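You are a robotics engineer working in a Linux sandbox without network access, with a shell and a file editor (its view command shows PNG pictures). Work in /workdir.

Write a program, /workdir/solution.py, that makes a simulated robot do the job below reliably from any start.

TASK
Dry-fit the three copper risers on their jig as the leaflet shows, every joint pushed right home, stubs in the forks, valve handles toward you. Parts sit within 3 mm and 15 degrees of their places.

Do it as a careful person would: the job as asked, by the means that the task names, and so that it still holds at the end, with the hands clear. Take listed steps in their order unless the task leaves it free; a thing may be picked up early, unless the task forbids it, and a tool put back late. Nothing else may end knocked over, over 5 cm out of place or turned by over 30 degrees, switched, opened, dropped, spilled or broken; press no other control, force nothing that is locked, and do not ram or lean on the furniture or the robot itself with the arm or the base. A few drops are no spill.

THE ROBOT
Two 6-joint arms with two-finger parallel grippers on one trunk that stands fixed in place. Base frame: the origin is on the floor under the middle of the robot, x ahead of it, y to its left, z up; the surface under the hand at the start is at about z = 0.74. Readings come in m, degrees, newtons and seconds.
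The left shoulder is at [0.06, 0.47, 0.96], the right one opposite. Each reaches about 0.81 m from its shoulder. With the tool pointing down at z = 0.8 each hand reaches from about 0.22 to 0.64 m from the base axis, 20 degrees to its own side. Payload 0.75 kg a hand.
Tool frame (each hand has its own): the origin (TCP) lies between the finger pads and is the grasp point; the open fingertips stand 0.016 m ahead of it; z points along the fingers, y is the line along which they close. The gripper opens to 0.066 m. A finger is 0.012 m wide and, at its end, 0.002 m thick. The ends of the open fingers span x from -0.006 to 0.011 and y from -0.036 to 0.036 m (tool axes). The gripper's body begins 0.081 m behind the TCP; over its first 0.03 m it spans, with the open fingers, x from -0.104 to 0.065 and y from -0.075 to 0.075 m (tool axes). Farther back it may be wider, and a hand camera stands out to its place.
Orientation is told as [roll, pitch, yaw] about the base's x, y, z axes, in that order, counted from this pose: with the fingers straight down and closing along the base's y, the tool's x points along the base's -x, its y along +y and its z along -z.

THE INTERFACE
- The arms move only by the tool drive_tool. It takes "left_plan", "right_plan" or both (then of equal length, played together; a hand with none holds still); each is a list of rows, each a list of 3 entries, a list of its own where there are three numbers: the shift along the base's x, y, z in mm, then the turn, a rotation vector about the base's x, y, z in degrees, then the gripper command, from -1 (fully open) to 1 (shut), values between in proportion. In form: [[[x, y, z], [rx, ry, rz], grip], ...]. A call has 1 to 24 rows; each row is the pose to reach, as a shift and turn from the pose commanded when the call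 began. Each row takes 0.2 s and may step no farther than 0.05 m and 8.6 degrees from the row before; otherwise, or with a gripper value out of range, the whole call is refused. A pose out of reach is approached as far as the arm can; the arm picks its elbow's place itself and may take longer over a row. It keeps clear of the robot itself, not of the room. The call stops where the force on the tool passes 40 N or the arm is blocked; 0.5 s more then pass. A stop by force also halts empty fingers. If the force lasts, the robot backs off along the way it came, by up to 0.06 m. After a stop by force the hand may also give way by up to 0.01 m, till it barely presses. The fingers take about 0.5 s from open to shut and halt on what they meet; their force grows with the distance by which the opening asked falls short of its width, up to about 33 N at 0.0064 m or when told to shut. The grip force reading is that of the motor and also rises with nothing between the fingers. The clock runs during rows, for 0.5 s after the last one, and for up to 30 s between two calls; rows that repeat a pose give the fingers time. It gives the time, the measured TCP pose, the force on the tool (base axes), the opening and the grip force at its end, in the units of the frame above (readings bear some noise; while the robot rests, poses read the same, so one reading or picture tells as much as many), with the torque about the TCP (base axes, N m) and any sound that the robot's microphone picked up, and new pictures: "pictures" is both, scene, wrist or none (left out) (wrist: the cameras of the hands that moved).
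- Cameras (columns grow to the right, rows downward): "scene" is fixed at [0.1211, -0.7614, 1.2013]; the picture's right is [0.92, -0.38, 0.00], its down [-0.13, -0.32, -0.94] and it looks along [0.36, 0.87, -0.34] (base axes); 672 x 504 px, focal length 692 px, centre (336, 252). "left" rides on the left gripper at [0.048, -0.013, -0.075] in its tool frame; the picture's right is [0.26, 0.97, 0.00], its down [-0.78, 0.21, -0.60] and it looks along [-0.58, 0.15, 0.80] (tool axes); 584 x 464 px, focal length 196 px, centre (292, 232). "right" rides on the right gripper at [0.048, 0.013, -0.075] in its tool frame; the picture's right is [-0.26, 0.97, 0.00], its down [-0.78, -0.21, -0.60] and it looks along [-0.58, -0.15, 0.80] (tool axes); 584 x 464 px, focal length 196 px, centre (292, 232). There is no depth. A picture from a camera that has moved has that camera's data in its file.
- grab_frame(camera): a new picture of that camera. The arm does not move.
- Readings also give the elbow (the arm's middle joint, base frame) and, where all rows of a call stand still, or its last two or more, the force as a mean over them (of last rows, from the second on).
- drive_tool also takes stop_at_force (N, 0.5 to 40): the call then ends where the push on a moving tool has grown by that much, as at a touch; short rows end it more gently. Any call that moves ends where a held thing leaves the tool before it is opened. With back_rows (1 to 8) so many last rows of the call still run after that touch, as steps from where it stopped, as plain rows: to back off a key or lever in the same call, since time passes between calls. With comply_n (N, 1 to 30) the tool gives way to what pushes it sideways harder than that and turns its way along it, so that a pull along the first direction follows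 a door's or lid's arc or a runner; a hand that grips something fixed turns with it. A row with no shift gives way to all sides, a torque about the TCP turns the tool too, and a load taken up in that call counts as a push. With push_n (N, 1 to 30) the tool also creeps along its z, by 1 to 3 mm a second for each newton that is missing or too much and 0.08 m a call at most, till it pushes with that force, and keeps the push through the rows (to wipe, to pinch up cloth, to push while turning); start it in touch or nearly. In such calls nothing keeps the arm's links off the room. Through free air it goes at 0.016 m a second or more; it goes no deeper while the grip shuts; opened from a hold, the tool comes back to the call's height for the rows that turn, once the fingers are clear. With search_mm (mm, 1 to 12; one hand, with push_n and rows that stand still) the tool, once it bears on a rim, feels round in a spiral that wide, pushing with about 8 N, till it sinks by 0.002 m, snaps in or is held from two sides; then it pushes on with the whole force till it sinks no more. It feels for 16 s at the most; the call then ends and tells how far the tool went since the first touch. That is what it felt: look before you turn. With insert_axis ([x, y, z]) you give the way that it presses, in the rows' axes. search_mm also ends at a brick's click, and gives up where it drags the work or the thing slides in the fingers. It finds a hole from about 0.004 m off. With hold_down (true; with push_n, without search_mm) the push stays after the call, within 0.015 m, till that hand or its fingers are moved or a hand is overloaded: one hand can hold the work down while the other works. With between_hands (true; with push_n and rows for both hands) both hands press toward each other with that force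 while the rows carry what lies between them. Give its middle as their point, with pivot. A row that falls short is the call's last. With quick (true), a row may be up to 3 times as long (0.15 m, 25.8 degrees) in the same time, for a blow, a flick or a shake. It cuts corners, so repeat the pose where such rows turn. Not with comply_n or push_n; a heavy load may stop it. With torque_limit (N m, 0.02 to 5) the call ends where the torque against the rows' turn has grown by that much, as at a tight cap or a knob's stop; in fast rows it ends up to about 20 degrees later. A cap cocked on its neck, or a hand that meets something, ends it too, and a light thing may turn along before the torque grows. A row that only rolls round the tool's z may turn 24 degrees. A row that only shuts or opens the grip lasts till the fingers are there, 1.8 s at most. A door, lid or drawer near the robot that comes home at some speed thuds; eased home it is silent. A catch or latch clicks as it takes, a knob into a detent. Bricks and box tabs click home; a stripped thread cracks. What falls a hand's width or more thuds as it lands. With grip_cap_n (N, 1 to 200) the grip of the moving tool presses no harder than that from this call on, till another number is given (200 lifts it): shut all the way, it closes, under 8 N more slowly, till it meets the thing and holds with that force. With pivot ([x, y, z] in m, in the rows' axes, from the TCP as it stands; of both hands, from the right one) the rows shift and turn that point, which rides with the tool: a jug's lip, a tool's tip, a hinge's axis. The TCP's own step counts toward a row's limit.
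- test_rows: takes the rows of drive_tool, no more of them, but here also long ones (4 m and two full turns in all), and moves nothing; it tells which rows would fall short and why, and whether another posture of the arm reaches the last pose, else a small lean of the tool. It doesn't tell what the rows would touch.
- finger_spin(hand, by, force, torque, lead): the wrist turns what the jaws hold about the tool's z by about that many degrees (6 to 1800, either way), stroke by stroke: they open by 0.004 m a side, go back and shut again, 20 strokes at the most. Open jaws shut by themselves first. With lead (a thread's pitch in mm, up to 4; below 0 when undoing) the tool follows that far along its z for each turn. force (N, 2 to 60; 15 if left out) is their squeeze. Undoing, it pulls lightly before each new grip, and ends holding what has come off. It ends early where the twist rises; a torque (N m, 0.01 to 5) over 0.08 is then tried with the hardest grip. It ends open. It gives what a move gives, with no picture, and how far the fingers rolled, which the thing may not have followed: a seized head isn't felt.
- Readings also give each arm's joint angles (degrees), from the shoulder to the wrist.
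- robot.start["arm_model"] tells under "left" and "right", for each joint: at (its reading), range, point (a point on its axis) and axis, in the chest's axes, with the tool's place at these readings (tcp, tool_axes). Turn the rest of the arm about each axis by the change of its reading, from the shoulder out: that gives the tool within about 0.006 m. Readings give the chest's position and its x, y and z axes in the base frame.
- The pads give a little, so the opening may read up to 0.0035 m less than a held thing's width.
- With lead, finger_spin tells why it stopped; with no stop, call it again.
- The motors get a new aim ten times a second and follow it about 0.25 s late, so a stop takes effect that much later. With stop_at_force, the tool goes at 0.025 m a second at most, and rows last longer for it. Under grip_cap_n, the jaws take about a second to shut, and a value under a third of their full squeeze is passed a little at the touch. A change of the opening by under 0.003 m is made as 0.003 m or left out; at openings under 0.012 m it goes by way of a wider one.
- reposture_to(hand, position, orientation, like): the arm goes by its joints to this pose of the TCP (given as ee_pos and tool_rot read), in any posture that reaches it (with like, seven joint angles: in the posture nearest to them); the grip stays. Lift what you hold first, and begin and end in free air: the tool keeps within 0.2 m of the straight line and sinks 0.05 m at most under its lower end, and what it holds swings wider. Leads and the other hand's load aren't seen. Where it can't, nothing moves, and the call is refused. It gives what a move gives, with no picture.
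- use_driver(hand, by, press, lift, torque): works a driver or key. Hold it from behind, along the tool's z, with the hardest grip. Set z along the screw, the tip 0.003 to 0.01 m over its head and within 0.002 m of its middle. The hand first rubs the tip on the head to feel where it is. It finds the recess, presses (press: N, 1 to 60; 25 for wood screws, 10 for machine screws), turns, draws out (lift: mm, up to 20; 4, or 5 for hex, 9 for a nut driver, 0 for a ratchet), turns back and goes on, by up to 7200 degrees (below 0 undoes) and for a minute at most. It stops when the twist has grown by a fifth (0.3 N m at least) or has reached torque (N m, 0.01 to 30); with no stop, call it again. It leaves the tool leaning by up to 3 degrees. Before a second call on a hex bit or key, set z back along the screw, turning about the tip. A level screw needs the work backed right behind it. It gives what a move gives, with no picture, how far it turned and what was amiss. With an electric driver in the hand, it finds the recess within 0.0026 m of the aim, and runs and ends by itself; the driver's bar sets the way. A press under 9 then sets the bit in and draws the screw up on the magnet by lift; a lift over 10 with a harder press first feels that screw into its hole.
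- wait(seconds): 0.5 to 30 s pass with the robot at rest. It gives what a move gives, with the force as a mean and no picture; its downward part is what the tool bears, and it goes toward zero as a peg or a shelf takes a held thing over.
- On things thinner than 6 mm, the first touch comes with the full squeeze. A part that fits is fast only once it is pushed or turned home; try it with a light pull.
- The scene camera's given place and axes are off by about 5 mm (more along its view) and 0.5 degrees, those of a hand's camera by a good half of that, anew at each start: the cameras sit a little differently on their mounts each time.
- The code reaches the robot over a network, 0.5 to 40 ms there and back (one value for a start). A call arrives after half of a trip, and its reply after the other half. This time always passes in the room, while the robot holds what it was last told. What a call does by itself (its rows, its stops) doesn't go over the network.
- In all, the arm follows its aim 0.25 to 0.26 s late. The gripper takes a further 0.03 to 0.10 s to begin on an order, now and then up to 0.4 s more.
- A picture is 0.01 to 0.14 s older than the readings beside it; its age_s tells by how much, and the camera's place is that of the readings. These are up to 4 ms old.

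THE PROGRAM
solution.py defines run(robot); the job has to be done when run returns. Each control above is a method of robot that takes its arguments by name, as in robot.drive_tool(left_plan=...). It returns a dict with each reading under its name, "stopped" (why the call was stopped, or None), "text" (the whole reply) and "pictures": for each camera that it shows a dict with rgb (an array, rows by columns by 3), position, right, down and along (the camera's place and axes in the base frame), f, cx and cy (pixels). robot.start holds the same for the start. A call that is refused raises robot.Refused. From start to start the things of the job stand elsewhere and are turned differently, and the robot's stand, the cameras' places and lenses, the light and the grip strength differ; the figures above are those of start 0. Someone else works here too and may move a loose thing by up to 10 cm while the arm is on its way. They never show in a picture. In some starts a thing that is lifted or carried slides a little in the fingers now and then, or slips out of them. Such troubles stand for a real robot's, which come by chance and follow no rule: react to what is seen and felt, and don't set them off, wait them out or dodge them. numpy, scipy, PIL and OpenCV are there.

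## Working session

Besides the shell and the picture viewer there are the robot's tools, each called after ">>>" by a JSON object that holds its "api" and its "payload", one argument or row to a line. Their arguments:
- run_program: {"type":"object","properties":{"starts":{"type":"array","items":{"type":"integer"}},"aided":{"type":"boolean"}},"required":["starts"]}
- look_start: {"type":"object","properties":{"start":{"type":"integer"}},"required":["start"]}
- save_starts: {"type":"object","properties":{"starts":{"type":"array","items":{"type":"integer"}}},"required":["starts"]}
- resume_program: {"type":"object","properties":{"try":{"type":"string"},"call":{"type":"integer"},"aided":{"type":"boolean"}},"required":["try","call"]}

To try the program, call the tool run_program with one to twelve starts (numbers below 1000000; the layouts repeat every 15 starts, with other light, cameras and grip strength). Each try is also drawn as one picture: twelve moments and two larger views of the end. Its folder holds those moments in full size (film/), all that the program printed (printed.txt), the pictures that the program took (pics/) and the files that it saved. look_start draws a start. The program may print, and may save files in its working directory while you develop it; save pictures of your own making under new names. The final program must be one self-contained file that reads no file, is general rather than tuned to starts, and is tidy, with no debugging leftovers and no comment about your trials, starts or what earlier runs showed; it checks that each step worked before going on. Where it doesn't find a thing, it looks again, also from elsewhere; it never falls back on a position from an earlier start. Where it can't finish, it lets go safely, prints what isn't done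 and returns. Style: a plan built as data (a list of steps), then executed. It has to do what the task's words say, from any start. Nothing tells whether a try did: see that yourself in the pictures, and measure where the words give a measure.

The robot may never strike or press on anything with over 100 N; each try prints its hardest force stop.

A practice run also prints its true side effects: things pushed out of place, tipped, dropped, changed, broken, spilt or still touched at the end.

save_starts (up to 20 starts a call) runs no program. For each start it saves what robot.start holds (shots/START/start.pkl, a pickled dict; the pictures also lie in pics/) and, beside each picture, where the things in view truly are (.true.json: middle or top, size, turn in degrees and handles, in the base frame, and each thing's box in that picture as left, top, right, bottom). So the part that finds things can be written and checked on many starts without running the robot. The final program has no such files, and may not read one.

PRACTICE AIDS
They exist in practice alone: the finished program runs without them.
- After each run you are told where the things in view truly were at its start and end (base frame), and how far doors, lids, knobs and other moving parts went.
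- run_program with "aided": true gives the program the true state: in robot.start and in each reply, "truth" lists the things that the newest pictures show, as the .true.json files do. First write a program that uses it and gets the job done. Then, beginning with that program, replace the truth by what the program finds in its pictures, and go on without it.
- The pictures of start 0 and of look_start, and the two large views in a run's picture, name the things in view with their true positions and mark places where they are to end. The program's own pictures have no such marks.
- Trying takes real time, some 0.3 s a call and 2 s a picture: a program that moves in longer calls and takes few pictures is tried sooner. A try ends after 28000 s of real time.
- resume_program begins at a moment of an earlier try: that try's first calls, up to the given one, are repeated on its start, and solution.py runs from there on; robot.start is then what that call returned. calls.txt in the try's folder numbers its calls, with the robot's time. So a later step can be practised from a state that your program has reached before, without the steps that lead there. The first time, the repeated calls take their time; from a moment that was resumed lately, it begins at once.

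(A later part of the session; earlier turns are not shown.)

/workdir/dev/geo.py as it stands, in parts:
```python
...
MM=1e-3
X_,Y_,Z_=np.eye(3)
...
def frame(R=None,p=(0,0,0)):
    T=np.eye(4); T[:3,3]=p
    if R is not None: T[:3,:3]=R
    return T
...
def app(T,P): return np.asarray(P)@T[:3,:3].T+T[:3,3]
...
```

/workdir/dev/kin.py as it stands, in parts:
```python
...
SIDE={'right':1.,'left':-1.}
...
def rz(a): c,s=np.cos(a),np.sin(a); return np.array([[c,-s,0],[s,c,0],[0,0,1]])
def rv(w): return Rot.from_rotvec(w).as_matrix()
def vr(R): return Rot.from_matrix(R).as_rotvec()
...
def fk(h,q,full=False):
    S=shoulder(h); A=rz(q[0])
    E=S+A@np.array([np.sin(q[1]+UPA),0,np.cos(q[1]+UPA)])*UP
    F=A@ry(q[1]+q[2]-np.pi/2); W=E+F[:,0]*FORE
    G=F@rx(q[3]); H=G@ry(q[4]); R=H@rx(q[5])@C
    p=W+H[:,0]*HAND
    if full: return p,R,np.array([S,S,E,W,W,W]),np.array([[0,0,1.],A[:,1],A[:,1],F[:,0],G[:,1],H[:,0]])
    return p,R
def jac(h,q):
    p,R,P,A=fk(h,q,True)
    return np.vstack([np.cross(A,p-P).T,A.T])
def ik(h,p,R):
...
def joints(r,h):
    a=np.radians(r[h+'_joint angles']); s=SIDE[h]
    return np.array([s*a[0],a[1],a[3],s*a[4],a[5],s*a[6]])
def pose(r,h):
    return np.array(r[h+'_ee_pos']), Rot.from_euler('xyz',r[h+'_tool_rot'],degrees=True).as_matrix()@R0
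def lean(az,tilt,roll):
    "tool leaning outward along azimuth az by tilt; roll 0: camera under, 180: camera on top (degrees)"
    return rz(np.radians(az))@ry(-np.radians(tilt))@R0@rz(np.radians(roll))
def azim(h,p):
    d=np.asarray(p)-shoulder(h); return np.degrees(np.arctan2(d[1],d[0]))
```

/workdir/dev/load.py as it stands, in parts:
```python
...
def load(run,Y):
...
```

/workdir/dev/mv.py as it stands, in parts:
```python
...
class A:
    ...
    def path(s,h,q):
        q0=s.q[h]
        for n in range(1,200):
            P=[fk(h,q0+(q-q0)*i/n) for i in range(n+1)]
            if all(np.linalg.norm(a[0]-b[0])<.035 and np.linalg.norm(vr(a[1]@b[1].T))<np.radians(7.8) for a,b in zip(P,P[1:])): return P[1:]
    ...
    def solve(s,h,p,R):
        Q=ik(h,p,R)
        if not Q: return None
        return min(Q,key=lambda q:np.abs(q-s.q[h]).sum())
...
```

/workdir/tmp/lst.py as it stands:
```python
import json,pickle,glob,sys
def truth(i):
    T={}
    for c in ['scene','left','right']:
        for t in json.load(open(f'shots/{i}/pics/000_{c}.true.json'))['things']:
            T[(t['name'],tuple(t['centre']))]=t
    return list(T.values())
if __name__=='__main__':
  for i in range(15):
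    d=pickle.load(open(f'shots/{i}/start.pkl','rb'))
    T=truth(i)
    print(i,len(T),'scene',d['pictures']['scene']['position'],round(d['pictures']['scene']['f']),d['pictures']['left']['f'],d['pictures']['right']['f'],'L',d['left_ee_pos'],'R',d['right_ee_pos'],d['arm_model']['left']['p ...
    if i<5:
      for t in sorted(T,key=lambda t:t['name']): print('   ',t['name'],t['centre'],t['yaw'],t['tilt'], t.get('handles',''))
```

View /workdir/start0/pics/000_scene.png

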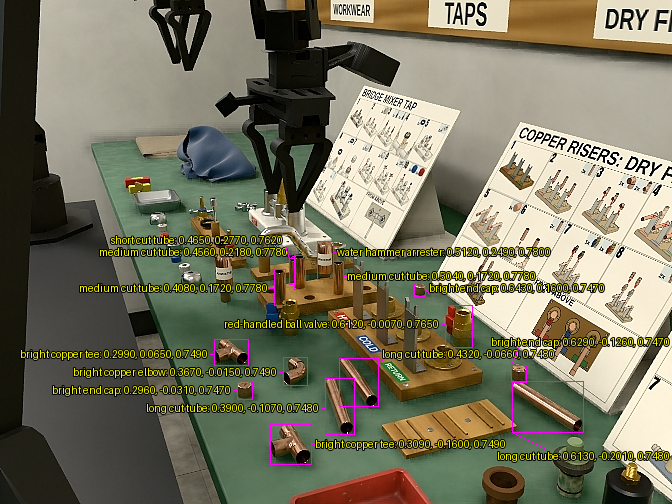

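View /workdir/tmp/lay.png

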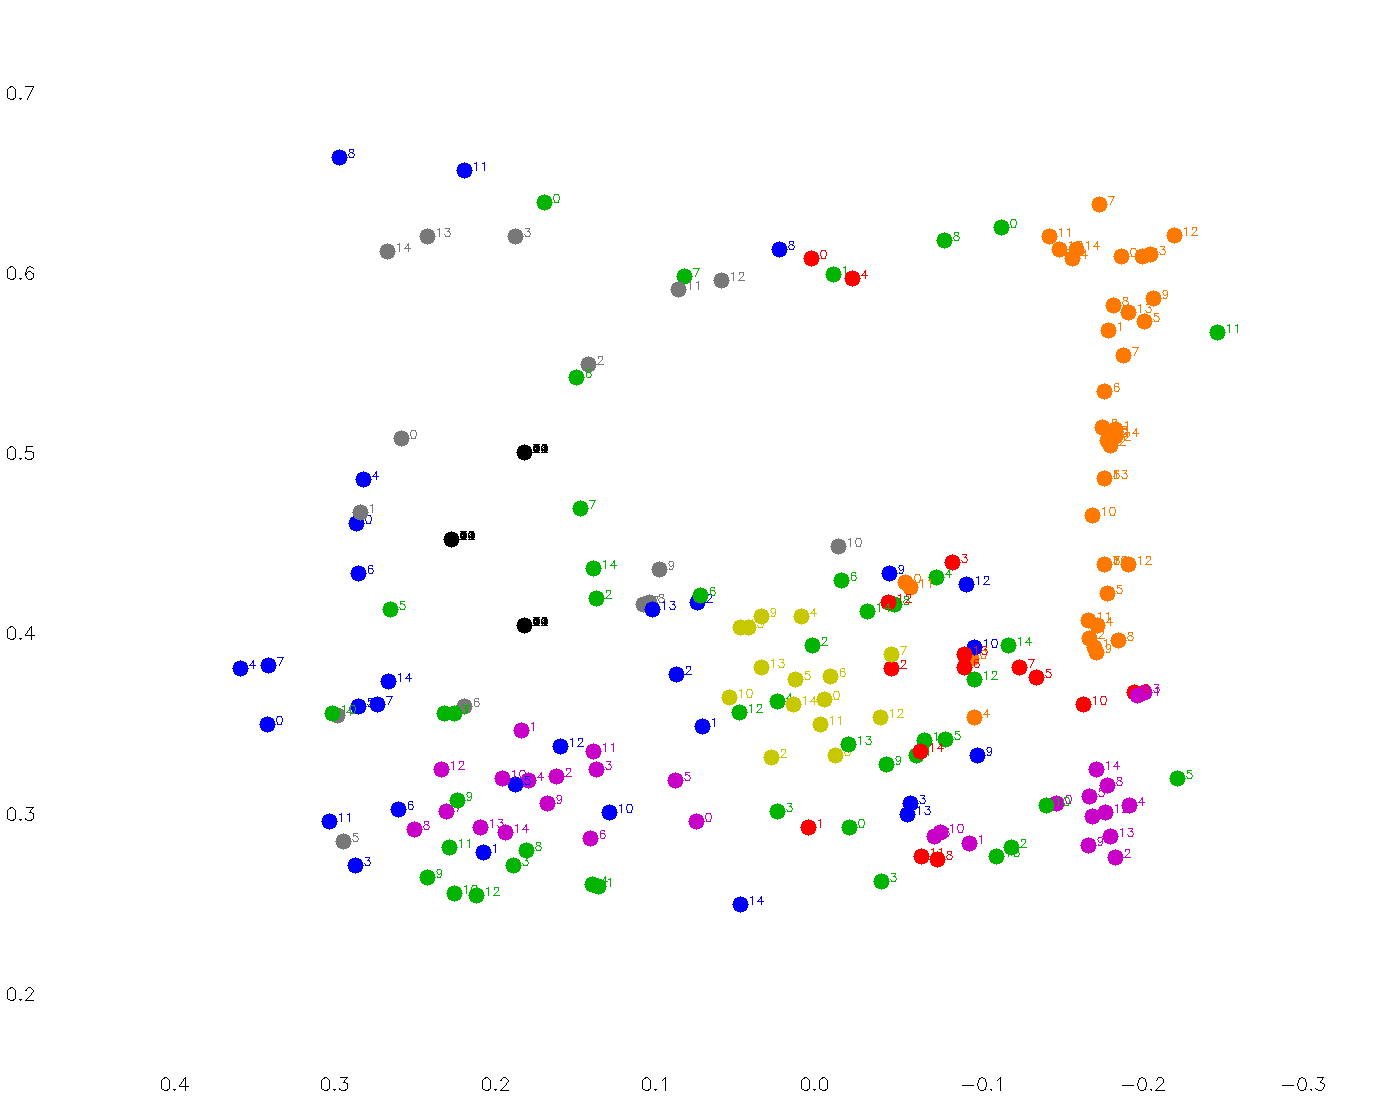

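View /workdir/tmp/work.png

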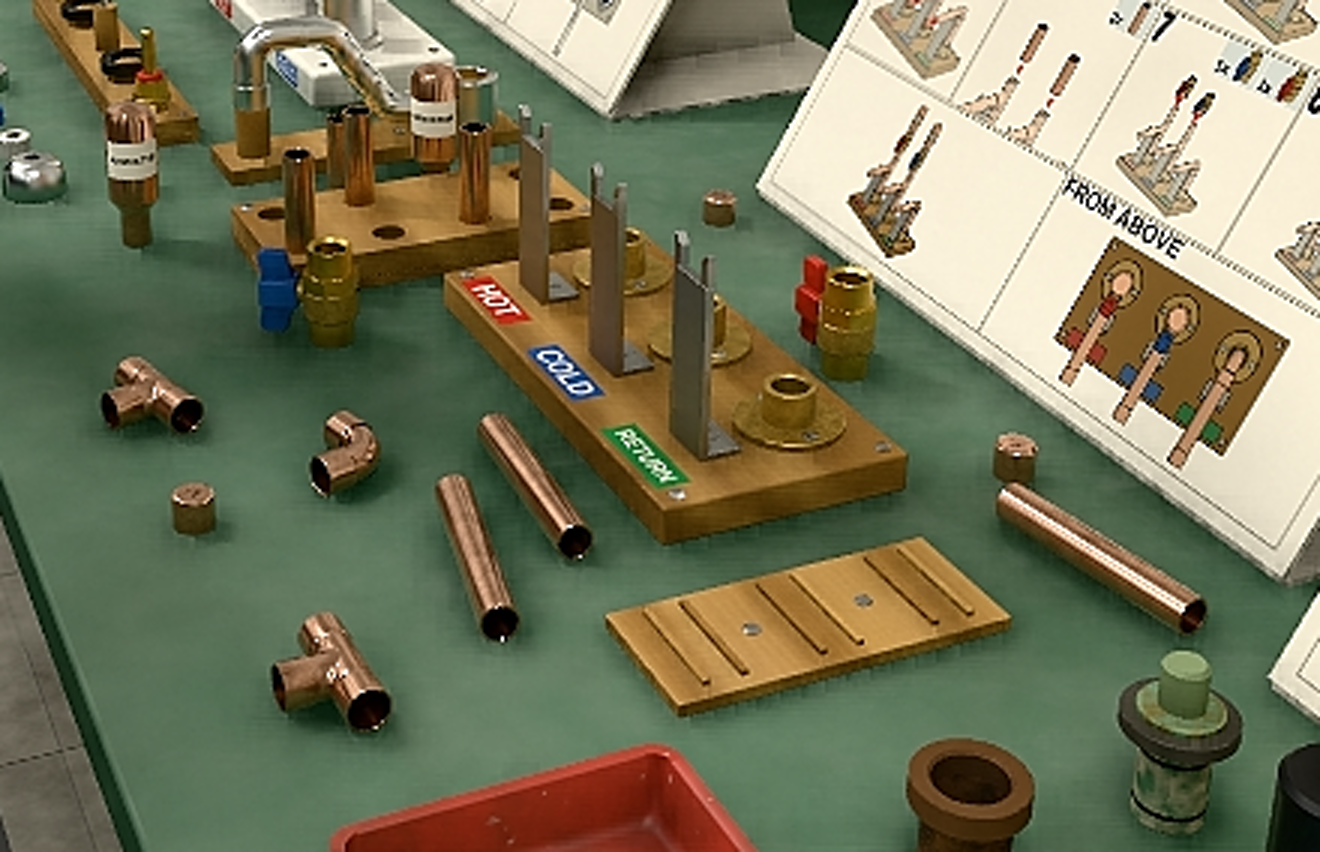

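View /workdir/tmp/leaf.png

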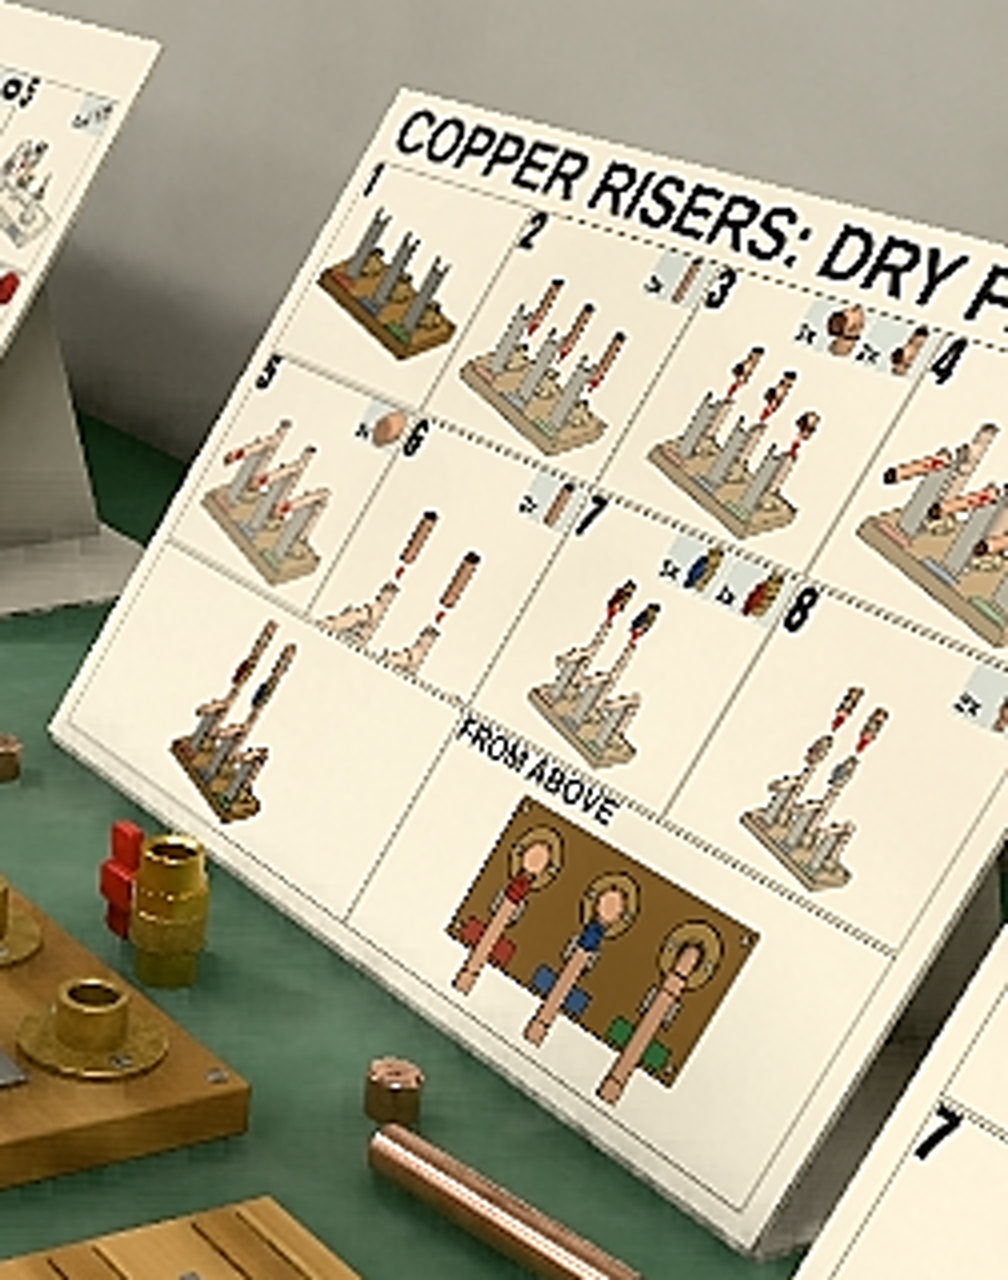

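```bash
cd /workdir; python3 tmp/lst.py | head -60; cat shots/6/pics/000_scene.true.json | head -c 1500; ls runs/006_start6; cat runs/006_start6/exp.txt | tail -25
```

```text
0 16 scene [ 0.1211 -0.7614  1.2013] 692 195.9 195.9 L [0.2912, 0.2024, 1.1282] R [0.3315, -0.1207, 1.0195] [0.06, 0.47, 0.0] [0.0001, 0.0001, 0.9599]
    bright copper elbow [0.367, -0.015, 0.749] 149.0 90 
    bright copper tee [0.299, 0.065, 0.749] -164.0 90 
    bright copper tee [0.309, -0.16, 0.749] -178.0 90 
    bright end cap [0.643, 0.16, 0.747] -131.0 0 
    bright end cap [0.629, -0.126, 0.747] 5.0 0 
    bright end cap [0.296, -0.031, 0.747] 83.0 0 
    long cut tube [0.613, -0.201, 0.748] 8.0 90 
    long cut tube [0.432, -0.066, 0.748] -3.0 90 
    long cut tube [0.39, -0.107, 0.748] -11.0 90 
    medium cut tube [0.408, 0.172, 0.778] 90.0 0 
    medium cut tube [0.456, 0.218, 0.778] 90.0 0 
    medium cut tube [0.504, 0.172, 0.778] 90.0 0 
    red-handled ball valve [0.612, -0.007, 0.765] -178.0 0 
    short cut tube [0.465, 0.277, 0.762] -109.0 0 
    short cut tube [0.353, 0.333, 0.762] 53.0 0 
    water hammer arrester [0.512, 0.249, 0.78] -34.0 0 
1 16 scene [ 0.2702 -0.6744  1.2938] 673 195.9 195.9 L [0.3548, 0.3354, 1.0493] R [0.2865, 0.0166, 0.9958] [0.06, 0.47, 0.0] [0.0002, 0.0, 0.9598]
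    bright copper elbow [0.407, 0.137, 0.749] 164.0 90 
    bright copper tee [0.35, 0.274, 0.749] -171.0 90 
    bright copper tee [0.287, -0.006, 0.749] 170.0 90 
    bright end cap [0.336, 0.027, 0.747] 146.0 0 
    bright end cap [0.603, 0.079, 0.747] 141.0 0 
    bright end cap [0.263, 0.226, 0.747] -124.0 0 
    long cut tube [0.572, -0.093, 0.748] 0.0 90 
    long cut tube [0.517, -0.097, 0.754] 44.0 90 
    long cut tube [0.396, -0.084, 0.748] 0.0 90 
    medium cut tube [0.408, 0.272, 0.778] 90.0 0 
    medium cut tube [0.456, 0.318, 0.778] 90.0 0 
    medium cut tube [0.504, 0.272, 0.778] 90.0 0 
    red-handled ball valve [0.296, 0.095, 0.765] 99.0 0 
    short cut tube [0.282, 0.298, 0.762] 43.0 0 
    short cut tube [0.352, 0.161, 0.762] 134.0 0 
    water hammer arrester [0.471, 0.375, 0.78] -93.0 0 
2 16 scene [0.0309 0.8031 1.2195] 622 195.9 195.9 L [0.3907, 0.2184, 0.9979] R [0.2856, -0.0389, 1.0734] [0.06, 0.47, 0.0] [-0.0001, -0.0001, 0.96]
    bright copper elbow [0.385, 0.118, 0.749] 141.0 90 
    bright copper tee [0.374, 0.252, 0.749] 175.0 90 
    bright copper tee [0.329, -0.097, 0.749] -178.0 90 
    bright end cap [0.447, 0.092, 0.747] -97.0 0 
    bright end cap [0.473, 0.227, 0.747] -150.0 0 
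    bright end cap [0.335, -0.032, 0.747] 71.0 0 
    long cut tube [0.663, -0.114, 0.748] -20.0 90 
    long cut tube [0.558, -0.094, 0.754] -178.0 90 
    long cut tube [0.451, -0.081, 0.748] -17.0 90 
    medium cut tube [0.458, 0.272, 0.778] 90.0 0 
    medium cut tube [0.506, 0.318, 0.778] 90.0 0 
    medium cut tube [0.554, 0.272, 0.778] 90.0 0 
    red-handled ball valve [0.434, 0.043, 0.765] 117.0 0 
    short cut tube [0.431, 0.177, 0.762] -96.0 0 
    short cut tube [0.471, 0.164, 0.762] 20.0 0 
    water hammer arrester [0.603, 0.232, 0.78] -126.0 0 
3 16 scene [0.3507 0.8033 1.3069] 528 195.9 195.9 L [0.3377, 0.1026, 0.997] R [0.329, -0.1269, 0.9977] [0.06, 0.47, 0.0] [-0.0001, -0.0001, 0.9599]
    bright copper elbow [0.407, -0.018, 0.749] 154.0 90 
    bright copper tee [0.328, 0.077, 0.749] 174.0 90 
    bright copper tee [0.371, -0.265, 0.749] -176.0 90 
    bright end cap [0.275, 0.129, 0.747] 118.0 0 
    bright end cap [0.266, -0.101, 0.747] -153.0 0 
    bright end cap [0.305, -0.036, 0.747] 60.0 0 
    long cut tube [0.614, -0.269, 0.748] -14.0 90 
    long cut tube [0.514, -0.245, 0.754] 35.0 90 
{"time_s": 0.0, "things": [{"name": "medium cut tube", "centre": [0.408, 0.172, 0.778], "size": [0.016, 0.016, 0.065], "yaw": 90.0, "tilt": 0, "foot_top_z": [0.746, 0.811], "box": [274, 335, 289, 381]}, {"name": "medium cut tube", "centre": [0.456, 0.218, 0.778], "size": [0.016, 0.016, 0.065], "yaw": 90.0, "tilt": 0, "foot_top_z": [0.746, 0.811], "box": [216, 346, 233, 393]}, {"name": "medium cut tube", "centre": [0.504, 0.172, 0.778], "size": [0.016, 0.016, 0.065], "yaw": 90.0, "tilt": 0, "foot_top_z": [0.746, 0.811], "box": [201, 319, 217, 363]}, {"name": "bright copper tee", "centre": [0.29, 0.131, 0.749], "size": [0.017, 0.033, 0.05], "yaw": -154.0, "tilt":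 90, "foot_top_z": [0.74, 0.757], "box": [373, 371, 405, 408]}, {"name": "bright copper tee", "centre": [0.291, -0.084, 0.749], "size": [0.017, 0.033, 0.05], "yaw": 169.0, "tilt": 90, "foot_top_z": [0.74, 0.757], "box": [418, 293, 450, 318]}, {"name": "bright copper elbow", "centre": [0.38, -0.019, 0.749], "size": [0.017, 0.037, 0.037], "yaw": 176.0, "tilt": 90, "foot_top_z": [0.74, 0.757], "box": [350, 305, 374, 329]}, {"name": "long cut tube", "centre": [0.538, -0.19, 0.754], "size": [0.016, 0.016, 0.095], "yaw": 0.0, "tilt": 90, "foot_top_z": [0.746, 0.762], "box": [292, 235, 324, 265]}, {"name": "bright end cap", "centre": [0.546, 0.14, 0.747], "size": [0.017, 0.017, 0.015], "yaw": 58.0, "tilt": 0, "foot_top_z": [0.74, 0.755], "box": [190, 340, 203, 348]}, {"name": "long cut tube", "centre": [0.49, -0.19, 0.754], "scalls.txt
exp.txt
film
film.png
log.pkl
pics
printed.txt
solution.py
left_ee_pos: [0.3765, 0.4714, 1.1205]
left_tool_rot: [-0.1, -18.8, 0.0]
left_wrist_force: [0.0, 0.9, 0.4]
left_mean force: [-0.03, -0.22, 0.04]
left_torque: [-0.02, 0.01, 0.05]
left_width: 0.066
left_grasp_force: 0.1
left_joint angles: [-0.4, -19.6, 0.0, 100.6, 0.3, 80.2, -0.5]
left_elbow: [0.016, 0.4699, 1.263]
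right_ee_pos: [0.4789, -0.2803, 0.7576]
right_tool_rot: [-0.1, -20.4, 24.6]
right_wrist_force: [-9.7, -5.2, 13.0]
right_mean force: [-6.84, -3.33, 10.89]
right_torque: [-0.07, 0.22, 0.01]
right_width: 0.0
right_grasp_force: 0.0
right_joint angles: [24.4, 31.8, 0.0, 110.9, 0.1, 16.8, -0.4]
right_elbow: [0.25, -0.3839, 1.1831]
right joints allow a turn about the tool's z of: [170.0, -170.0]
chest position: [-0.0004, -0.0001, 0.9599]
chest axes: [[1.0, 0.0, 0.0003], [0.0, 1.0, 0.0], [-0.0003, 0.0, 1.0]]
stops so far: 2, the hardest at 51 N
zero t 157.4 q [ 0.06  5.97  0.61  0.1  -7.08 -0.4 ] p [ -1.   -0.3 -42.4] [-11.5, -5.0, 13.5] [0.0, 0.09, 0.02] 
up30 t 158.5 q [-0.04  3.57  0.61  0.1  -3.48 -0.3 ] p [ -4.   -1.5 -27.3] [1.1, 1.2, -4.1] [0.01, -0.05, -0.01] 
up30 t 159.6 q [-0.04 -0.63  0.21  0.1   1.42 -0.3 ] p [-4.6 -2.   2.4] [0.1, 0.5, -3.9] [0.05, -0.11, -0.03] 
```

```bash
cd /workdir; grep -n "^z\|^stop\|^push\|^zero" runs/006_start6/exp.txt | cut -c1-230; sed -n '/^stop/,/^zero/p' runs/006_start6/exp.txt | head -12; cat dev/fitsag.py
```

```text
95:z-20 qc [ 0.    2.8   0.22  0.   -3.03 -0.  ] t 137.0 q [-0.04  2.57  0.81  0.8  -2.98 -0.9 ] p [ -3.9  -1.1 -20.7] [-0.1, 0.0, 1.6] [-0.01, 0.09, -0.07] 
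96:z-40 qc [ 0.    5.73  0.19  0.   -5.93 -0.  ] t 138.2 q [-0.04  5.67  0.81  0.9  -5.88 -0.9 ] p [ -4.4  -1.5 -41.7] [0.2, 0.2, 2.5] [0.0, 0.07, 0.02] 
97:z-50 qc [ 0.    7.24  0.08  0.   -7.33 -0.  ] t 139.3 q [-0.14  5.77  0.81  1.   -6.18 -1.1 ] p [ -4.2  -1.5 -42.8] [-13.6, -6.0, 26.3] [-0.24, 0.51, -0.05] 
98:z-60 qc [ 0.    8.78 -0.09  0.   -8.69 -0.  ] t 140.2 q [-0.04  5.77  1.01  0.8  -6.68 -1.3 ] p [ -3.7  -1.4 -42.7] [-7.4, -4.2, 15.8] [-0.04, 0.21, 0.03] stopped in row 2 (right hand): the force on the tool passed its limit at
99:z-70 qc [  0.    10.34  -0.32   0.   -10.02   0.  ] t 141.3 q [-0.04  5.77  0.91  0.2  -6.58 -0.4 ] p [ -3.7  -1.4 -42.7] [-15.1, -7.4, 22.2] [-0.11, 0.35, 0.0] 
100:z-80 qc [  0.    11.93  -0.62   0.   -11.3    0.  ] t 142.3 q [-0.04  5.77  1.11  0.2  -6.98 -0.4 ] p [ -3.2  -1.3 -42.3] [0.8, 0.4, -0.2] [0.0, 0.08, -0.04] stopped in row 3 (right hand): the force on the tool passed its limi
101:z-90 qc [  0.    13.53  -0.99   0.   -12.55  -0.  ] t 143.4 q [-0.04  5.87  1.11  0.1  -7.48 -0.4 ] p [ -1.9  -0.7 -42.7] [-10.2, -6.2, 19.7] [-0.17, 0.38, 0.04] 
102:z-80 qc [  0.    11.93  -0.62   0.   -11.3    0.  ] t 144.6 q [-0.04  5.77  1.01  0.1  -7.38 -0.4 ] p [ -2.2  -0.7 -42.4] [-1.1, -0.1, 1.4] [0.01, -0.06, -0.01] 
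103:z-70 qc [  0.    10.34  -0.32   0.   -10.02   0.  ] t 145.7 q [-0.04  5.07  1.01 -0.   -5.48 -0.3 ] p [ -5.   -2.1 -38.6] [2.2, 1.5, -4.1] [0.03, -0.05, 0.01] 
104:z-60 qc [ 0.    8.78 -0.09  0.   -8.69 -0.  ] t 146.8 q [-0.04  3.77  1.01 -0.   -4.18 -0.3 ] p [ -5.1  -2.2 -29.8] [2.2, 1.2, -3.4] [-0.02, -0.08, 0.02] 
105:z-50 qc [ 0.    7.24  0.08  0.   -7.33 -0.  ] t 147.9 q [-0.04  2.27  1.01 -0.   -2.48 -0.3 ] p [ -5.2  -2.4 -19.4] [2.3, 0.6, -3.3] [0.01, -0.06, 0.02] 
106:z-20 qc [ 0.    2.8   0.22  0.   -3.03 -0.  ] t 149.1 q [-0.04 -1.83  0.71 -0.1   2.12 -0.2 ] p [-6.7 -3.2  8.8] [0.1, 0.5, -3.5] [0.03, -0.09, 0.06] 
107:stop t 152.6 q [ 0.06  5.97  0.71 -0.   -7.08 -0.4 ] p [ -1.1  -0.3 -42.2] [0.2, -0.1, 0.7] [0.04, -0.08, 0.04] stopped in row 7 (right hand): the force on the tool changed by as much as was asked; the commanded pose now lies 
128:stops so far: 2, the hardest at 51 N
129:stopped in row 7 (right hand): the force on the tool changed by as much as was asked; the commanded pose now lies on the row's line, as far along as the tool got
130:zero t 153.7 q [ 0.06  5.97  0.71  0.1  -7.08 -0.4 ] p [ -1.3  -0.4 -42.2] [2.6, 1.4, -1.1] [0.0, -0.05, 0.05] 
131:push t 156.3 q [ 0.06  5.97  0.61  0.1  -7.08 -0.4 ] p [ -1.1  -0.3 -42.4] [-9.7, -5.2, 13.0] [-0.07, 0.22, 0.01] 
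154:stops so far: 2, the hardest at 51 N
155:zero t 157.4 q [ 0.06  5.97  0.61  0.1  -7.08 -0.4 ] p [ -1.   -0.3 -42.4] [-11.5, -5.0, 13.5] [0.0, 0.09, 0.02] 
stop t 152.6 q [ 0.06  5.97  0.71 -0.   -7.08 -0.4 ] p [ -1.1  -0.3 -42.2] [0.2, -0.1, 0.7] [0.04, -0.08, 0.04] stopped in row 7 (right hand): the force on the tool changed by as much as was asked; the commanded pose now lies on the row's line, as far along as the tool got
clock: 152.6
left_ee_pos: [0.3765, 0.4715, 1.1205]
left_tool_rot: [-0.1, -18.8, 0.0]
left_wrist_force: [-0.2, 0.1, 0.8]
left_torque: [0.02, -0.03, 0.03]
left_width: 0.066
left_grasp_force: 0.0
left_joint angles: [-0.4, -19.6, 0.0, 100.6, 0.3, 80.2, -0.5]
left_elbow: [0.016, 0.4699, 1.263]
right_ee_pos: [0.4789, -0.2803, 0.7578]
right_tool_rot: [-0.1, -20.5, 24.7]
import sys; sys.path.insert(0,'/workdir/dev')
from kin import *
import pickle
np.set_printoptions(suppress=True,linewidth=200,precision=2)
def levers(h,q):
    p,R,P,A=fk(h,q,True)
    L=[(P[2]-P[1]),(P[3]-P[2]),R[:,2],R[:,0]]
    return np.array([[np.cross(unit(l),[0,0,-1.])@A[j] if j<k else 0 for l,k in zip(L,(2,3,6,6))] for j in range(6)])
def unit(v): return v/np.linalg.norm(v)
for h in SIDE:
    rows=[]
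    for run in sys.argv[1:]:
        L=[l for l in pickle.load(open(run+'/log.pkl','rb')) if 'args' in l and h+'_plan' in l['args']]
        qp=None
        for l in L:
            q=joints(l['r'],h); qc=min(ik(h,*l['cmd'][h]),key=lambda x:np.abs(x-q).sum())
            if qp is not None and abs(q[4])>.25: rows.append((q,qc,qp,levers(h,q),np.linalg.inv(jac(h,q))@np.block([[np.eye(3),np.zeros((3,3))],[np.zeros((3,3)),fk(h,q)[1]]])))
            qp=q
    A=[];b=[];w=[]
    for q,qc,qp,lv,Ji in rows:
        for j in range(6):
            a=np.zeros(6+6*5); a[:6]=Ji[j]; a[6+5*j]=-np.sign(q[j]-qp[j]); a[7+5*j:11+5*j]=lv[j]; A.append(a); b.append(q[j]-qc[j]); w.append(1 if abs(q[j]-qp[j])>.01 else .1)
    A=np.array(A); b=np.array(b); w=np.array(w); x=np.linalg.solve((A*w[:,None]).T@A+np.diag([1e-3]*6+[.2]*30),(A*w[:,None]).T@b); e=(A@x-b).reshape(-1,6); w=w.reshape(-1,6)
    print(h,len(rows),'cmd offset',x[:3]*1000,np.degrees(x[3:6]),'rms deg',np.degrees(np.sqrt((e*e*(w==1)).sum(0)/(w==1).sum(0))))
    print(np.degrees(x[6:].reshape(6,5)))
    if h=='right':
        for (q,qc,qp,lv,Ji) in rows[:0]: print(np.degrees(q-qp).round(0),np.degrees(q-qc-Ji@x[:6]))
```

```bash
cd /workdir; cat > tmp/fs.py <<'E'
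import sys; sys.path.insert(0,'/workdir/dev')
from kin import *
import pickle
np.set_printoptions(suppress=True,linewidth=200,precision=2)
GAIN=np.array([43,265,227,10,37,10.4])
def unit(v): return v/np.linalg.norm(v)
def levers(h,q):
    p,R,P,A=fk(h,q,True)
    L=[(P[2]-P[1]),(P[3]-P[2]),R[:,2],R[:,0]]
    return np.array([[np.cross(unit(l),[0,0,-1.])@A[j] if j<k else 0 for l,k in zip(L,(2,3,6,6))] for j in range(6)])
for h in SIDE:
    rows=[]
    for run in ('runs/004_start6','runs/005_start6'):
        L=[l for l in pickle.load(open(run+'/log.pkl','rb')) if 'args' in l and h+'_plan' in l['args']]
        qp=None
        for l in L:
            r=l['r']; q=joints(r,h); qc=min(ik(h,*l['cmd'][h]),key=lambda x:np.abs(x-q).sum())
            tau=jac(h,q).T@np.r_[r[h+'_wrist_force'],r[h+'_torque']]
            if qp is not None and abs(q[4])>.25: rows.append((q,qc,qp,levers(h,q),np.linalg.inv(jac(h,q))@np.block([[np.eye(3),np.zeros((3,3))],[np.zeros((3,3)),fk(h,q)[1]]]),tau))
            qp=q
    A=[];b=[];w=[]
    for q,qc,qp,lv,Ji,tau in rows:
        for j in range(6):
            a=np.zeros(6+6+4); a[:6]=Ji[j]; a[6+j]=-np.sign(q[j]-qp[j]); a[12:]=lv[j]/GAIN[j]; A.append(a); b.append(q[j]-qc[j]); w.append(1 if abs(q[j]-qp[j])>.01 else .01)
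    A=np.array(A); b=np.array(b); w=np.array(w); x=np.linalg.solve((A*w[:,None]).T@A+np.diag([1e-3]*6+[1e-6]*10),(A*w[:,None]).T@b); e=(A@x-b).reshape(-1,6); w=w.reshape(-1,6)
    print(h,len(rows),'cmd offset',x[:3]*1000,np.degrees(x[3:6]),'rms deg',np.degrees(np.sqrt((e*e*(w==1)).sum(0)/(w==1).sum(0))))
    print('db',np.degrees(x[6:12]),'M',x[12:])
    D=np.array([q-qc-Ji@x[:6]-lv@x[12:]/GAIN for q,qc,qp,lv,Ji,tau in rows]); T=np.array([r[-1] for r in rows])
    for j in range(6):
        c=np.polyfit(D[:,j],T[:,j],1); print(j,c,'res',np.std(T[:,j]-np.polyval(c,D[:,j])),'std',T[:,j].std())
V,X,Y=pickle.load(open('tmp/cal45.pkl','rb'))
for y in Y: print(np.degrees(y[:9]),y[9:12]*1000,np.degrees(y[12:15]),y[15:18]*1000)
sys.path.insert(0,'tmp'); from lst import truth
for i in range(15):
    T=truth(i); m=[t['centre'] for t in T if t['name'].startswith('medium')]; m=min(m); J=np.array([m[0]+.137,m[1]-.172])
    print(i,J.round(3),'long',[(t['centre'][:2],t['yaw']) for t in T if t['name'].startswith('long')],'far',[(t['name'][-8:],t['centre'][:2]) for t in T if t['centre'][0]>J[0]+.03 and not t['name'].startswith('long')])
E
python3 tmp/fs.py
```

```text
right 45 cmd offset [0.97 1.42 8.44] [-1.05 -0.89 -0.04] rms deg [0.14 0.21 0.37 0.12 0.3  0.2 ]
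db [0.17 0.78 0.52 0.05 0.06 0.41] M [ 5.51  2.18  0.25 -0.02]
0 [23.13  0.01] res 0.24474209177592487 std 0.26306589671611186
1 [-1.04  0.33] res 0.5307841521459323 std 0.5309491240314065
2 [132.2    0.38] res 0.9802014774823637 std 1.7390056950585253
3 [-1.33  0.02] res 0.09777032387836007 std 0.09782993906738303
4 [-66.79   0.35] res 1.132897091792071 std 1.1872659490118307
5 [6.1  0.01] res 0.038498654982597594 std 0.05765922587765986
left 27 cmd offset [-0.66 -1.18  8.56] [ 1.03 -0.7   0.09] rms deg [0.18 0.17 0.27 0.31 0.24 0.34]
db [0.28 0.78 0.58 0.09 0.18 0.35] M [6.11 2.07 0.38 0.04]
0 [13.86 -0.13] res 0.26342159196301673 std 0.273188935926425
1 [-0.57  0.33] res 0.5866555595840262 std 0.5867071348734174
2 [156.7    0.26] res 0.8556306214661707 std 1.9313931120351049
3 [4.5  0.01] res 0.08933851089753891 std 0.09175034982405014
4 [-15.28   0.22] res 1.2192812140428546 std 1.2214049029054845
5 [2.8  0.01] res 0.04571028307354821 std 0.050227274611771615
[ 0.98 -0.23 -0.04 -1.82 -0.72 -1.3   0.28 -0.11 -0.1 ] [ 3.18 -2.7   1.6 ] [-0.09 -0.08  0.11] [-1.51 -1.21 -1.04]
[ 1.23 -0.19 -0.3  -3.18  1.86  1.39 -0.01  0.09  0.16] [-0.97 -1.3  -0.25] [-0.08  0.17  0.14] [0.56 1.45 0.57]
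0 [0.55 0.  ] long [([0.613, -0.201], 8.0), ([0.432, -0.066], -3.0), ([0.39, -0.107], -11.0)] far [(' end cap', [0.643, 0.16]), (' end cap', [0.629, -0.126]), ('ll valve', [0.612, -0.007])]
1 [0.55 0.1 ] long [([0.572, -0.093], 0.0), ([0.517, -0.097], 44.0), ([0.396, -0.084], 0.0)] far [(' end cap', [0.603, 0.079])]
2 [0.59 0.1 ] long [([0.663, -0.114], -20.0), ([0.558, -0.094], -178.0), ([0.451, -0.081], -17.0)] far []
3 [ 0.55 -0.05] long [([0.614, -0.269], -14.0), ([0.514, -0.245], 35.0), ([0.442, -0.24], 0.0)] far [('arrester', [0.624, 0.128])]
4 [0.59 0.  ] long [([0.662, -0.17], 22.0), ([0.407, -0.109], 9.0), ([0.458, -0.186], 3.0)] far [('ll valve', [0.651, -0.033])]
5 [0.65 0.05] long [([0.677, -0.165], -11.0), ([0.59, -0.14], 0.0), ([0.526, -0.142], 14.0)] far []
6 [0.55 0.  ] long [([0.538, -0.19], 0.0), ([0.49, -0.19], 0.0), ([0.442, -0.19], 0.0)] far []
7 [0.55 0.  ] long [([0.642, -0.187], 26.0), ([0.558, -0.202], -162.0), ([0.442, -0.19], 0.0)] far [(' end cap', [0.602, 0.072])]
8 [0.55 0.  ] long [([0.586, -0.196], 2.0), ([0.518, -0.189], -11.0), ([0.4, -0.199], 2.0)] far [(' end cap', [0.622, -0.09]), ('cut tube', [0.668, 0.288]), ('cut tube', [0.617, 0.013])]
9 [ 0.65 -0.05] long [([0.69, -0.271], -11.0), ([0.613, -0.246], 178.0), ([0.493, -0.235], -5.0)] far []
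10 [0.55 0.  ] long [([0.617, -0.162], -4.0), ([0.469, -0.183], 0.0), ([0.442, -0.19], 0.0)] far []
11 [ 0.59 -0.1 ] long [([0.674, -0.256], -4.0), ([0.479, -0.169], 17.0), ([0.461, -0.28], 0.0)] far [('cut tube', [0.711, 0.11]), ('arrester', [0.645, -0.024])]
12 [0.59 0.  ] long [([0.675, -0.234], 149.0), ([0.561, -0.192], 18.0), ([0.492, -0.205], 9.0)] far [('arrester', [0.65, 0.049])]
13 [0.59 0.  ] long [([0.632, -0.205], -8.0), ([0.54, -0.19], 0.0), ([0.492, -0.19], 0.0)] far [('arrester', [0.674, 0.233])]
14 [0.59 0.  ] long [([0.667, -0.173], 1.0), ([0.563, -0.197], 43.0), ([0.492, -0.19], 0.0)] far [('arrester', [0.666, 0.258])]
```

```bash
cd /workdir; cat > dev/ctl.py <<'E'
from geo import *
import pickle
np.set_printoptions(suppress=True,linewidth=220,precision=2)
GAIN=np.array([43,265,227,10,37,10.4]); BAND=np.radians([.2,.78,.5,.07,.1,.35])
def sag(h,q):
    p,R,P,A=fk(h,q,True); out=np.zeros(6)
    for l,k,m in ((P[2]-P[1],2,5.7),(P[3]-P[2],3,2.1),(R[:,2],6,.3)): out[:k]+=m*(A[:k]@np.cross(unit(l),-Z_))
    return out/GAIN
def near(h,p,R,q0):
    Q=ik(h,p,R)
    return min(Q,key=lambda q:np.abs(q-q0).sum()) if Q else None
class C:
    def __init__(s,robot,Y,out):
        s.robot=robot; s.r=robot.start; s.Y=Y; s.out=out; s.log=[dict(r=s.r,cmd=None)]
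        s.q={h:joints(s.r,h) for h in SIDE}; s.qc={h:s.q[h]-sag(h,s.q[h]) for h in SIDE}; s.g={h:-1 for h in SIDE}
        s.off={h:Y[int(h=='left')][:6] for h in SIDE}; s.boff={h:Y[int(h=='left')][15:18] for h in SIDE}
    def T(s,h,q=None):
        p,R=fk(h,(s.q[h] if q is None else q)+s.off[h]); return frame(R,p+s.boff[h])
    def solve(s,h,T,q0=None):
        q=near(h,T[:3,3]-s.boff[h],T[:3,:3],(s.q[h] if q0 is None else q0)+s.off[h])
        if q is None: raise Exception('no ik %s'%T[:3,3])
        return q-s.off[h]
    def read(s,r):
        s.r=r; s.log.append(dict(r=r,cmd=dict(s.qc)))
        for h in SIDE:
            q=joints(r,h); p,R=pose(r,h); q2=near(h,p,R,q)
            s.q[h]=q2 if q2 is not None and np.abs(q2-q).max()<.004 else q
    def send(s,cmds,grips=None,pics=None,**k):
        n=max(len(c) for c in cmds.values())
        for i in range(0,n,24):
            a={}; m=min(n,i+24)
            for h,Q in cmds.items():
                p0,Ra=fk(h,s.qc[h]); P=[fk(h,Q[min(j,len(Q)-1)]) for j in range(i,m)]
                a[h+'_plan']=[[list((p-p0)*1000),list(np.degrees(vr(R@Ra.T))),s.g[h]] for p,R in P]; s.qc[h]=Q[min(m,len(Q))-1]
            if pics and m==n: a['pictures']=pics
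            s.read(s.robot.drive_tool(**a,**k)); s.log[-1]['args']=a
            if s.r['stopped']:
                print('!!',s.r['stopped'],file=s.out)
                for h in cmds: s.qc[h]=s.q[h]-sag(h,s.q[h])
                break
    def dense(s,h,Q,step=.035):
        out=[]
        for a,b in zip(Q,Q[1:]):
            for n in range(1,200):
                P=[fk(h,a+(b-a)*i/n) for i in range(n+1)]
                if all(np.linalg.norm(x[0]-y[0])<step and np.linalg.norm(vr(x[1]@y[1].T))<np.radians(7) for x,y in zip(P,P[1:])): break
            out+=[a+(b-a)*i/n for i in range(1,n+1)]
        return out
    def move(s,paths,pics=None,step=.035,learn=True,extra=None,**k):
        cmds={}; way={}; q0=dict(s.q)
        for h,Q in paths.items():
            Q=s.dense(h,[s.q[h]]+list(Q),step); st=np.clip(s.qc[h]+sag(h,s.q[h])-s.q[h],-BAND,BAND)/BAND; last=s.q[h]; c=[]; moved=np.zeros(6,bool)
            for q in Q:
                d=q-last; big=np.abs(d)>np.radians(.025); st=np.where(big,np.sign(d),st); last=np.where(big,q,last); moved|=big
                c.append(q-sag(h,q)+BAND*st+(0 if extra is None else extra))
            cmds[h]=c+[c[-1]]; way[h]=st
        s.send(cmds,pics=pics,**k)
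        for h in paths:
            if learn and not s.r['stopped']:
                q=s.q[h]; free=q-sag(h,q); moved=np.abs(q-q0[h])>np.radians(.2)
                s.qc[h]=np.where(moved,free+BAND*way[h],np.clip(s.qc[h],free-BAND,free+BAND))
        return s.r
    def line(s,h,T,n=None):
        A=s.T(h); d=T[:3,3]-A[:3,3]; w=vr(T[:3,:3]@A[:3,:3].T); n=n or int(np.linalg.norm(d)/.02)+1; Q=[s.q[h]]
        for i in range(1,n+1): Q.append(s.solve(h,frame(rv(w*i/n)@A[:3,:3],A[:3,3]+d*i/n),Q[-1]))
        return Q[1:]
    def err(s,h,T):
        A=s.T(h); return np.r_[(A[:3,3]-T[:3,3])*1000,np.degrees(vr(A[:3,:3]@T[:3,:3].T))]
    def go(s,h,T,tol=.6,tries=3,straight=True,tag='go',**k):
        for i in range(tries):
            s.move({h:s.line(h,T) if straight else [s.solve(h,T)]},**k); e=s.err(h,T); s.say(h,tag,e)
            if np.linalg.norm(e[:3])<tol: break
    def say(s,h,tag,e):
        r=s.r; print(f"[{len(s.log)-1}]",tag,e,'F',r[h+'_wrist_force'],r[h+'_torque'],'w',r[h+'_width'],r[h+'_grasp_force'],*[f'{k}={v}' for k,v in r.items() if any(x in k for x in ('sound','heard','search','sank','felt','held','left the'))],file=s.out,flush=True)
    def grip(s,h,g,n=3,**k):
        s.g[h]=g; s.send({h:[s.qc[h]]*n},**k)
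    def shot(s,*cams):
        for c in cams:
            r=s.robot.grab_frame(camera=c); s.log.append(dict(r=r,cmd=None))
        return r
    def save(s): pickle.dump(s.log,open('log.pkl','wb'))
def width(w): return 1-2*w/.066
E
cat > solution.py <<'E'
import sys; sys.path.insert(0,'/workdir/dev')
from ctl import *
def G(h,p,tilt,roll=0,daz=0): return frame(lean(azim(h,p)+daz,tilt,roll),p)
def up(T,z,x=0,y=0): return frame(p=(x*MM,y*MM,z*MM))@T
def run(robot):
    out=open('exp.txt','w'); c=C(robot,pickle.load(open('/workdir/tmp/cal45.pkl','rb'))[2],out)
    try:
        c.move({h:[np.radians([0,-20,100,0,80,0])] for h in SIDE})
        J=frame(rz(np.radians(.4)),(.5439,.0016,.7594))
        c.move({'right':[c.solve('right',G('right',np.array([.50,-.06,.90]),55,170))]})
        h='left'; p=app(J,np.array([-137,172,42])*MM); T=G(h,p,50,170)
        c.g[h]=width(.04)
        c.go(h,up(T,80),straight=False,tries=1); c.go(h,T)
        c.grip(h,1); c.say(h,'shut',c.err(h,T)); print(c.r['text'],file=out); c.shot('left')
        c.go(h,up(T,70),tries=1); c.shot('left')
        p=app(J,np.array([0,80,22+54])*MM); T=G(h,p,50,170)
        c.go(h,up(T,50),tries=1); c.go(h,up(T,4)); c.shot('left','right','scene')
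        for z in (1,-2,-5,-8,-12,-16,-20):
            c.go(h,up(T,z),tries=1,learn=False,tag=f'z{z}')
        c.shot('left','right','scene'); print(c.r['text'],file=out)
        c.send({h:[c.qc[h]]*10},push_n=20,insert_axis=[0,0,-1]); c.say(h,'push',c.err(h,T)); print(c.r['text'],file=out)
        c.shot('left','right','scene')
        c.grip(h,width(.04)); c.say(h,'open',c.err(h,T))
        c.go(h,up(T,60),tries=1)
        c.shot('left','right','scene')
    finally: c.save(); out.close()
E
```

```text
(no output)
```

>>> {"api": "run_program", "payload": {
  "starts": [6],
  "aided": true
}}

```text
start 6: the program ran to its end; ended at 40 s after 37 calls; force stops 1, the hardest at 47 N; side effects: rs medium1 is still touched; picture: runs/007_start6/film.png
truly, at the start (base frame, m): medium cut tube middle [0.408, 0.172, 0.778], turned 90.0 degrees; medium cut tube middle [0.456, 0.218, 0.778], turned 90.0 degrees; medium cut tube middle [0.504, 0.172, 0.778], turned 90.0 degrees; bright copper tee middle [0.29, 0.131, 0.749], turned -154.0 degrees; bright copper tee middle [0.291, -0.084, 0.749], turned 169.0 degrees; bright copper elbow middle [0.38, -0.019, 0.749], turned 176.0 degrees; long cut tube middle [0.538, -0.19, 0.754], turned 0.0 degrees; bright end cap middle [0.546, 0.14, 0.747], turned 58.0 degrees; long cut tube middle [0.49, -0.19, 0.754], turned 0.0 degrees; bright end cap middle [0.433, -0.026, 0.747], turned 80.0 degrees; long cut tube middle [0.442, -0.19, 0.754], turned 0.0 degrees; bright end cap middle [0.425, 0.062, 0.747], turned 7.0 degrees; short cut tube middle [0.306, 0.251, 0.762], turned 70.0 degrees; short cut tube middle [0.437, 0.276, 0.762], turned -10.0 degrees; red-handled ball valve middle [0.385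, -0.103, 0.765], turned -90.0 degrees; water hammer arrester middle [0.363, 0.21, 0.78], turned 49.0 degrees
truly, at the end (base frame, m): medium cut tube middle [0.564, 0.066, 0.795], turned 92.0 degrees; medium cut tube middle [0.456, 0.218, 0.778], turned 90.0 degrees; medium cut tube middle [0.504, 0.172, 0.778], turned 90.0 degrees; bright copper tee middle [0.29, 0.131, 0.749], turned -154.0 degrees; bright copper tee middle [0.291, -0.084, 0.749], turned 169.0 degrees; bright copper elbow middle [0.38, -0.019, 0.749], turned 176.0 degrees; long cut tube middle [0.538, -0.19, 0.754], turned 0.0 degrees; bright end cap middle [0.546, 0.14, 0.747], turned 58.0 degrees; long cut tube middle [0.49, -0.19, 0.754], turned 0.0 degrees; bright end cap middle [0.433, -0.026, 0.747], turned 80.0 degrees; long cut tube middle [0.442, -0.19, 0.754], turned 0.0 degrees; bright end cap middle [0.425, 0.062, 0.747], turned 7.0 degrees; short cut tube middle [0.306, 0.251, 0.762], turned 70.0 degrees; short cut tube middle [0.437, 0.276, 0.762], turned -10.0 degrees; red-handled ball valve middle [0.385, -0.103, 0.765], turned -90.0 degrees; water hammer arrester middle [0.363, 0.21, 0.78], turned 49.0 degrees
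```

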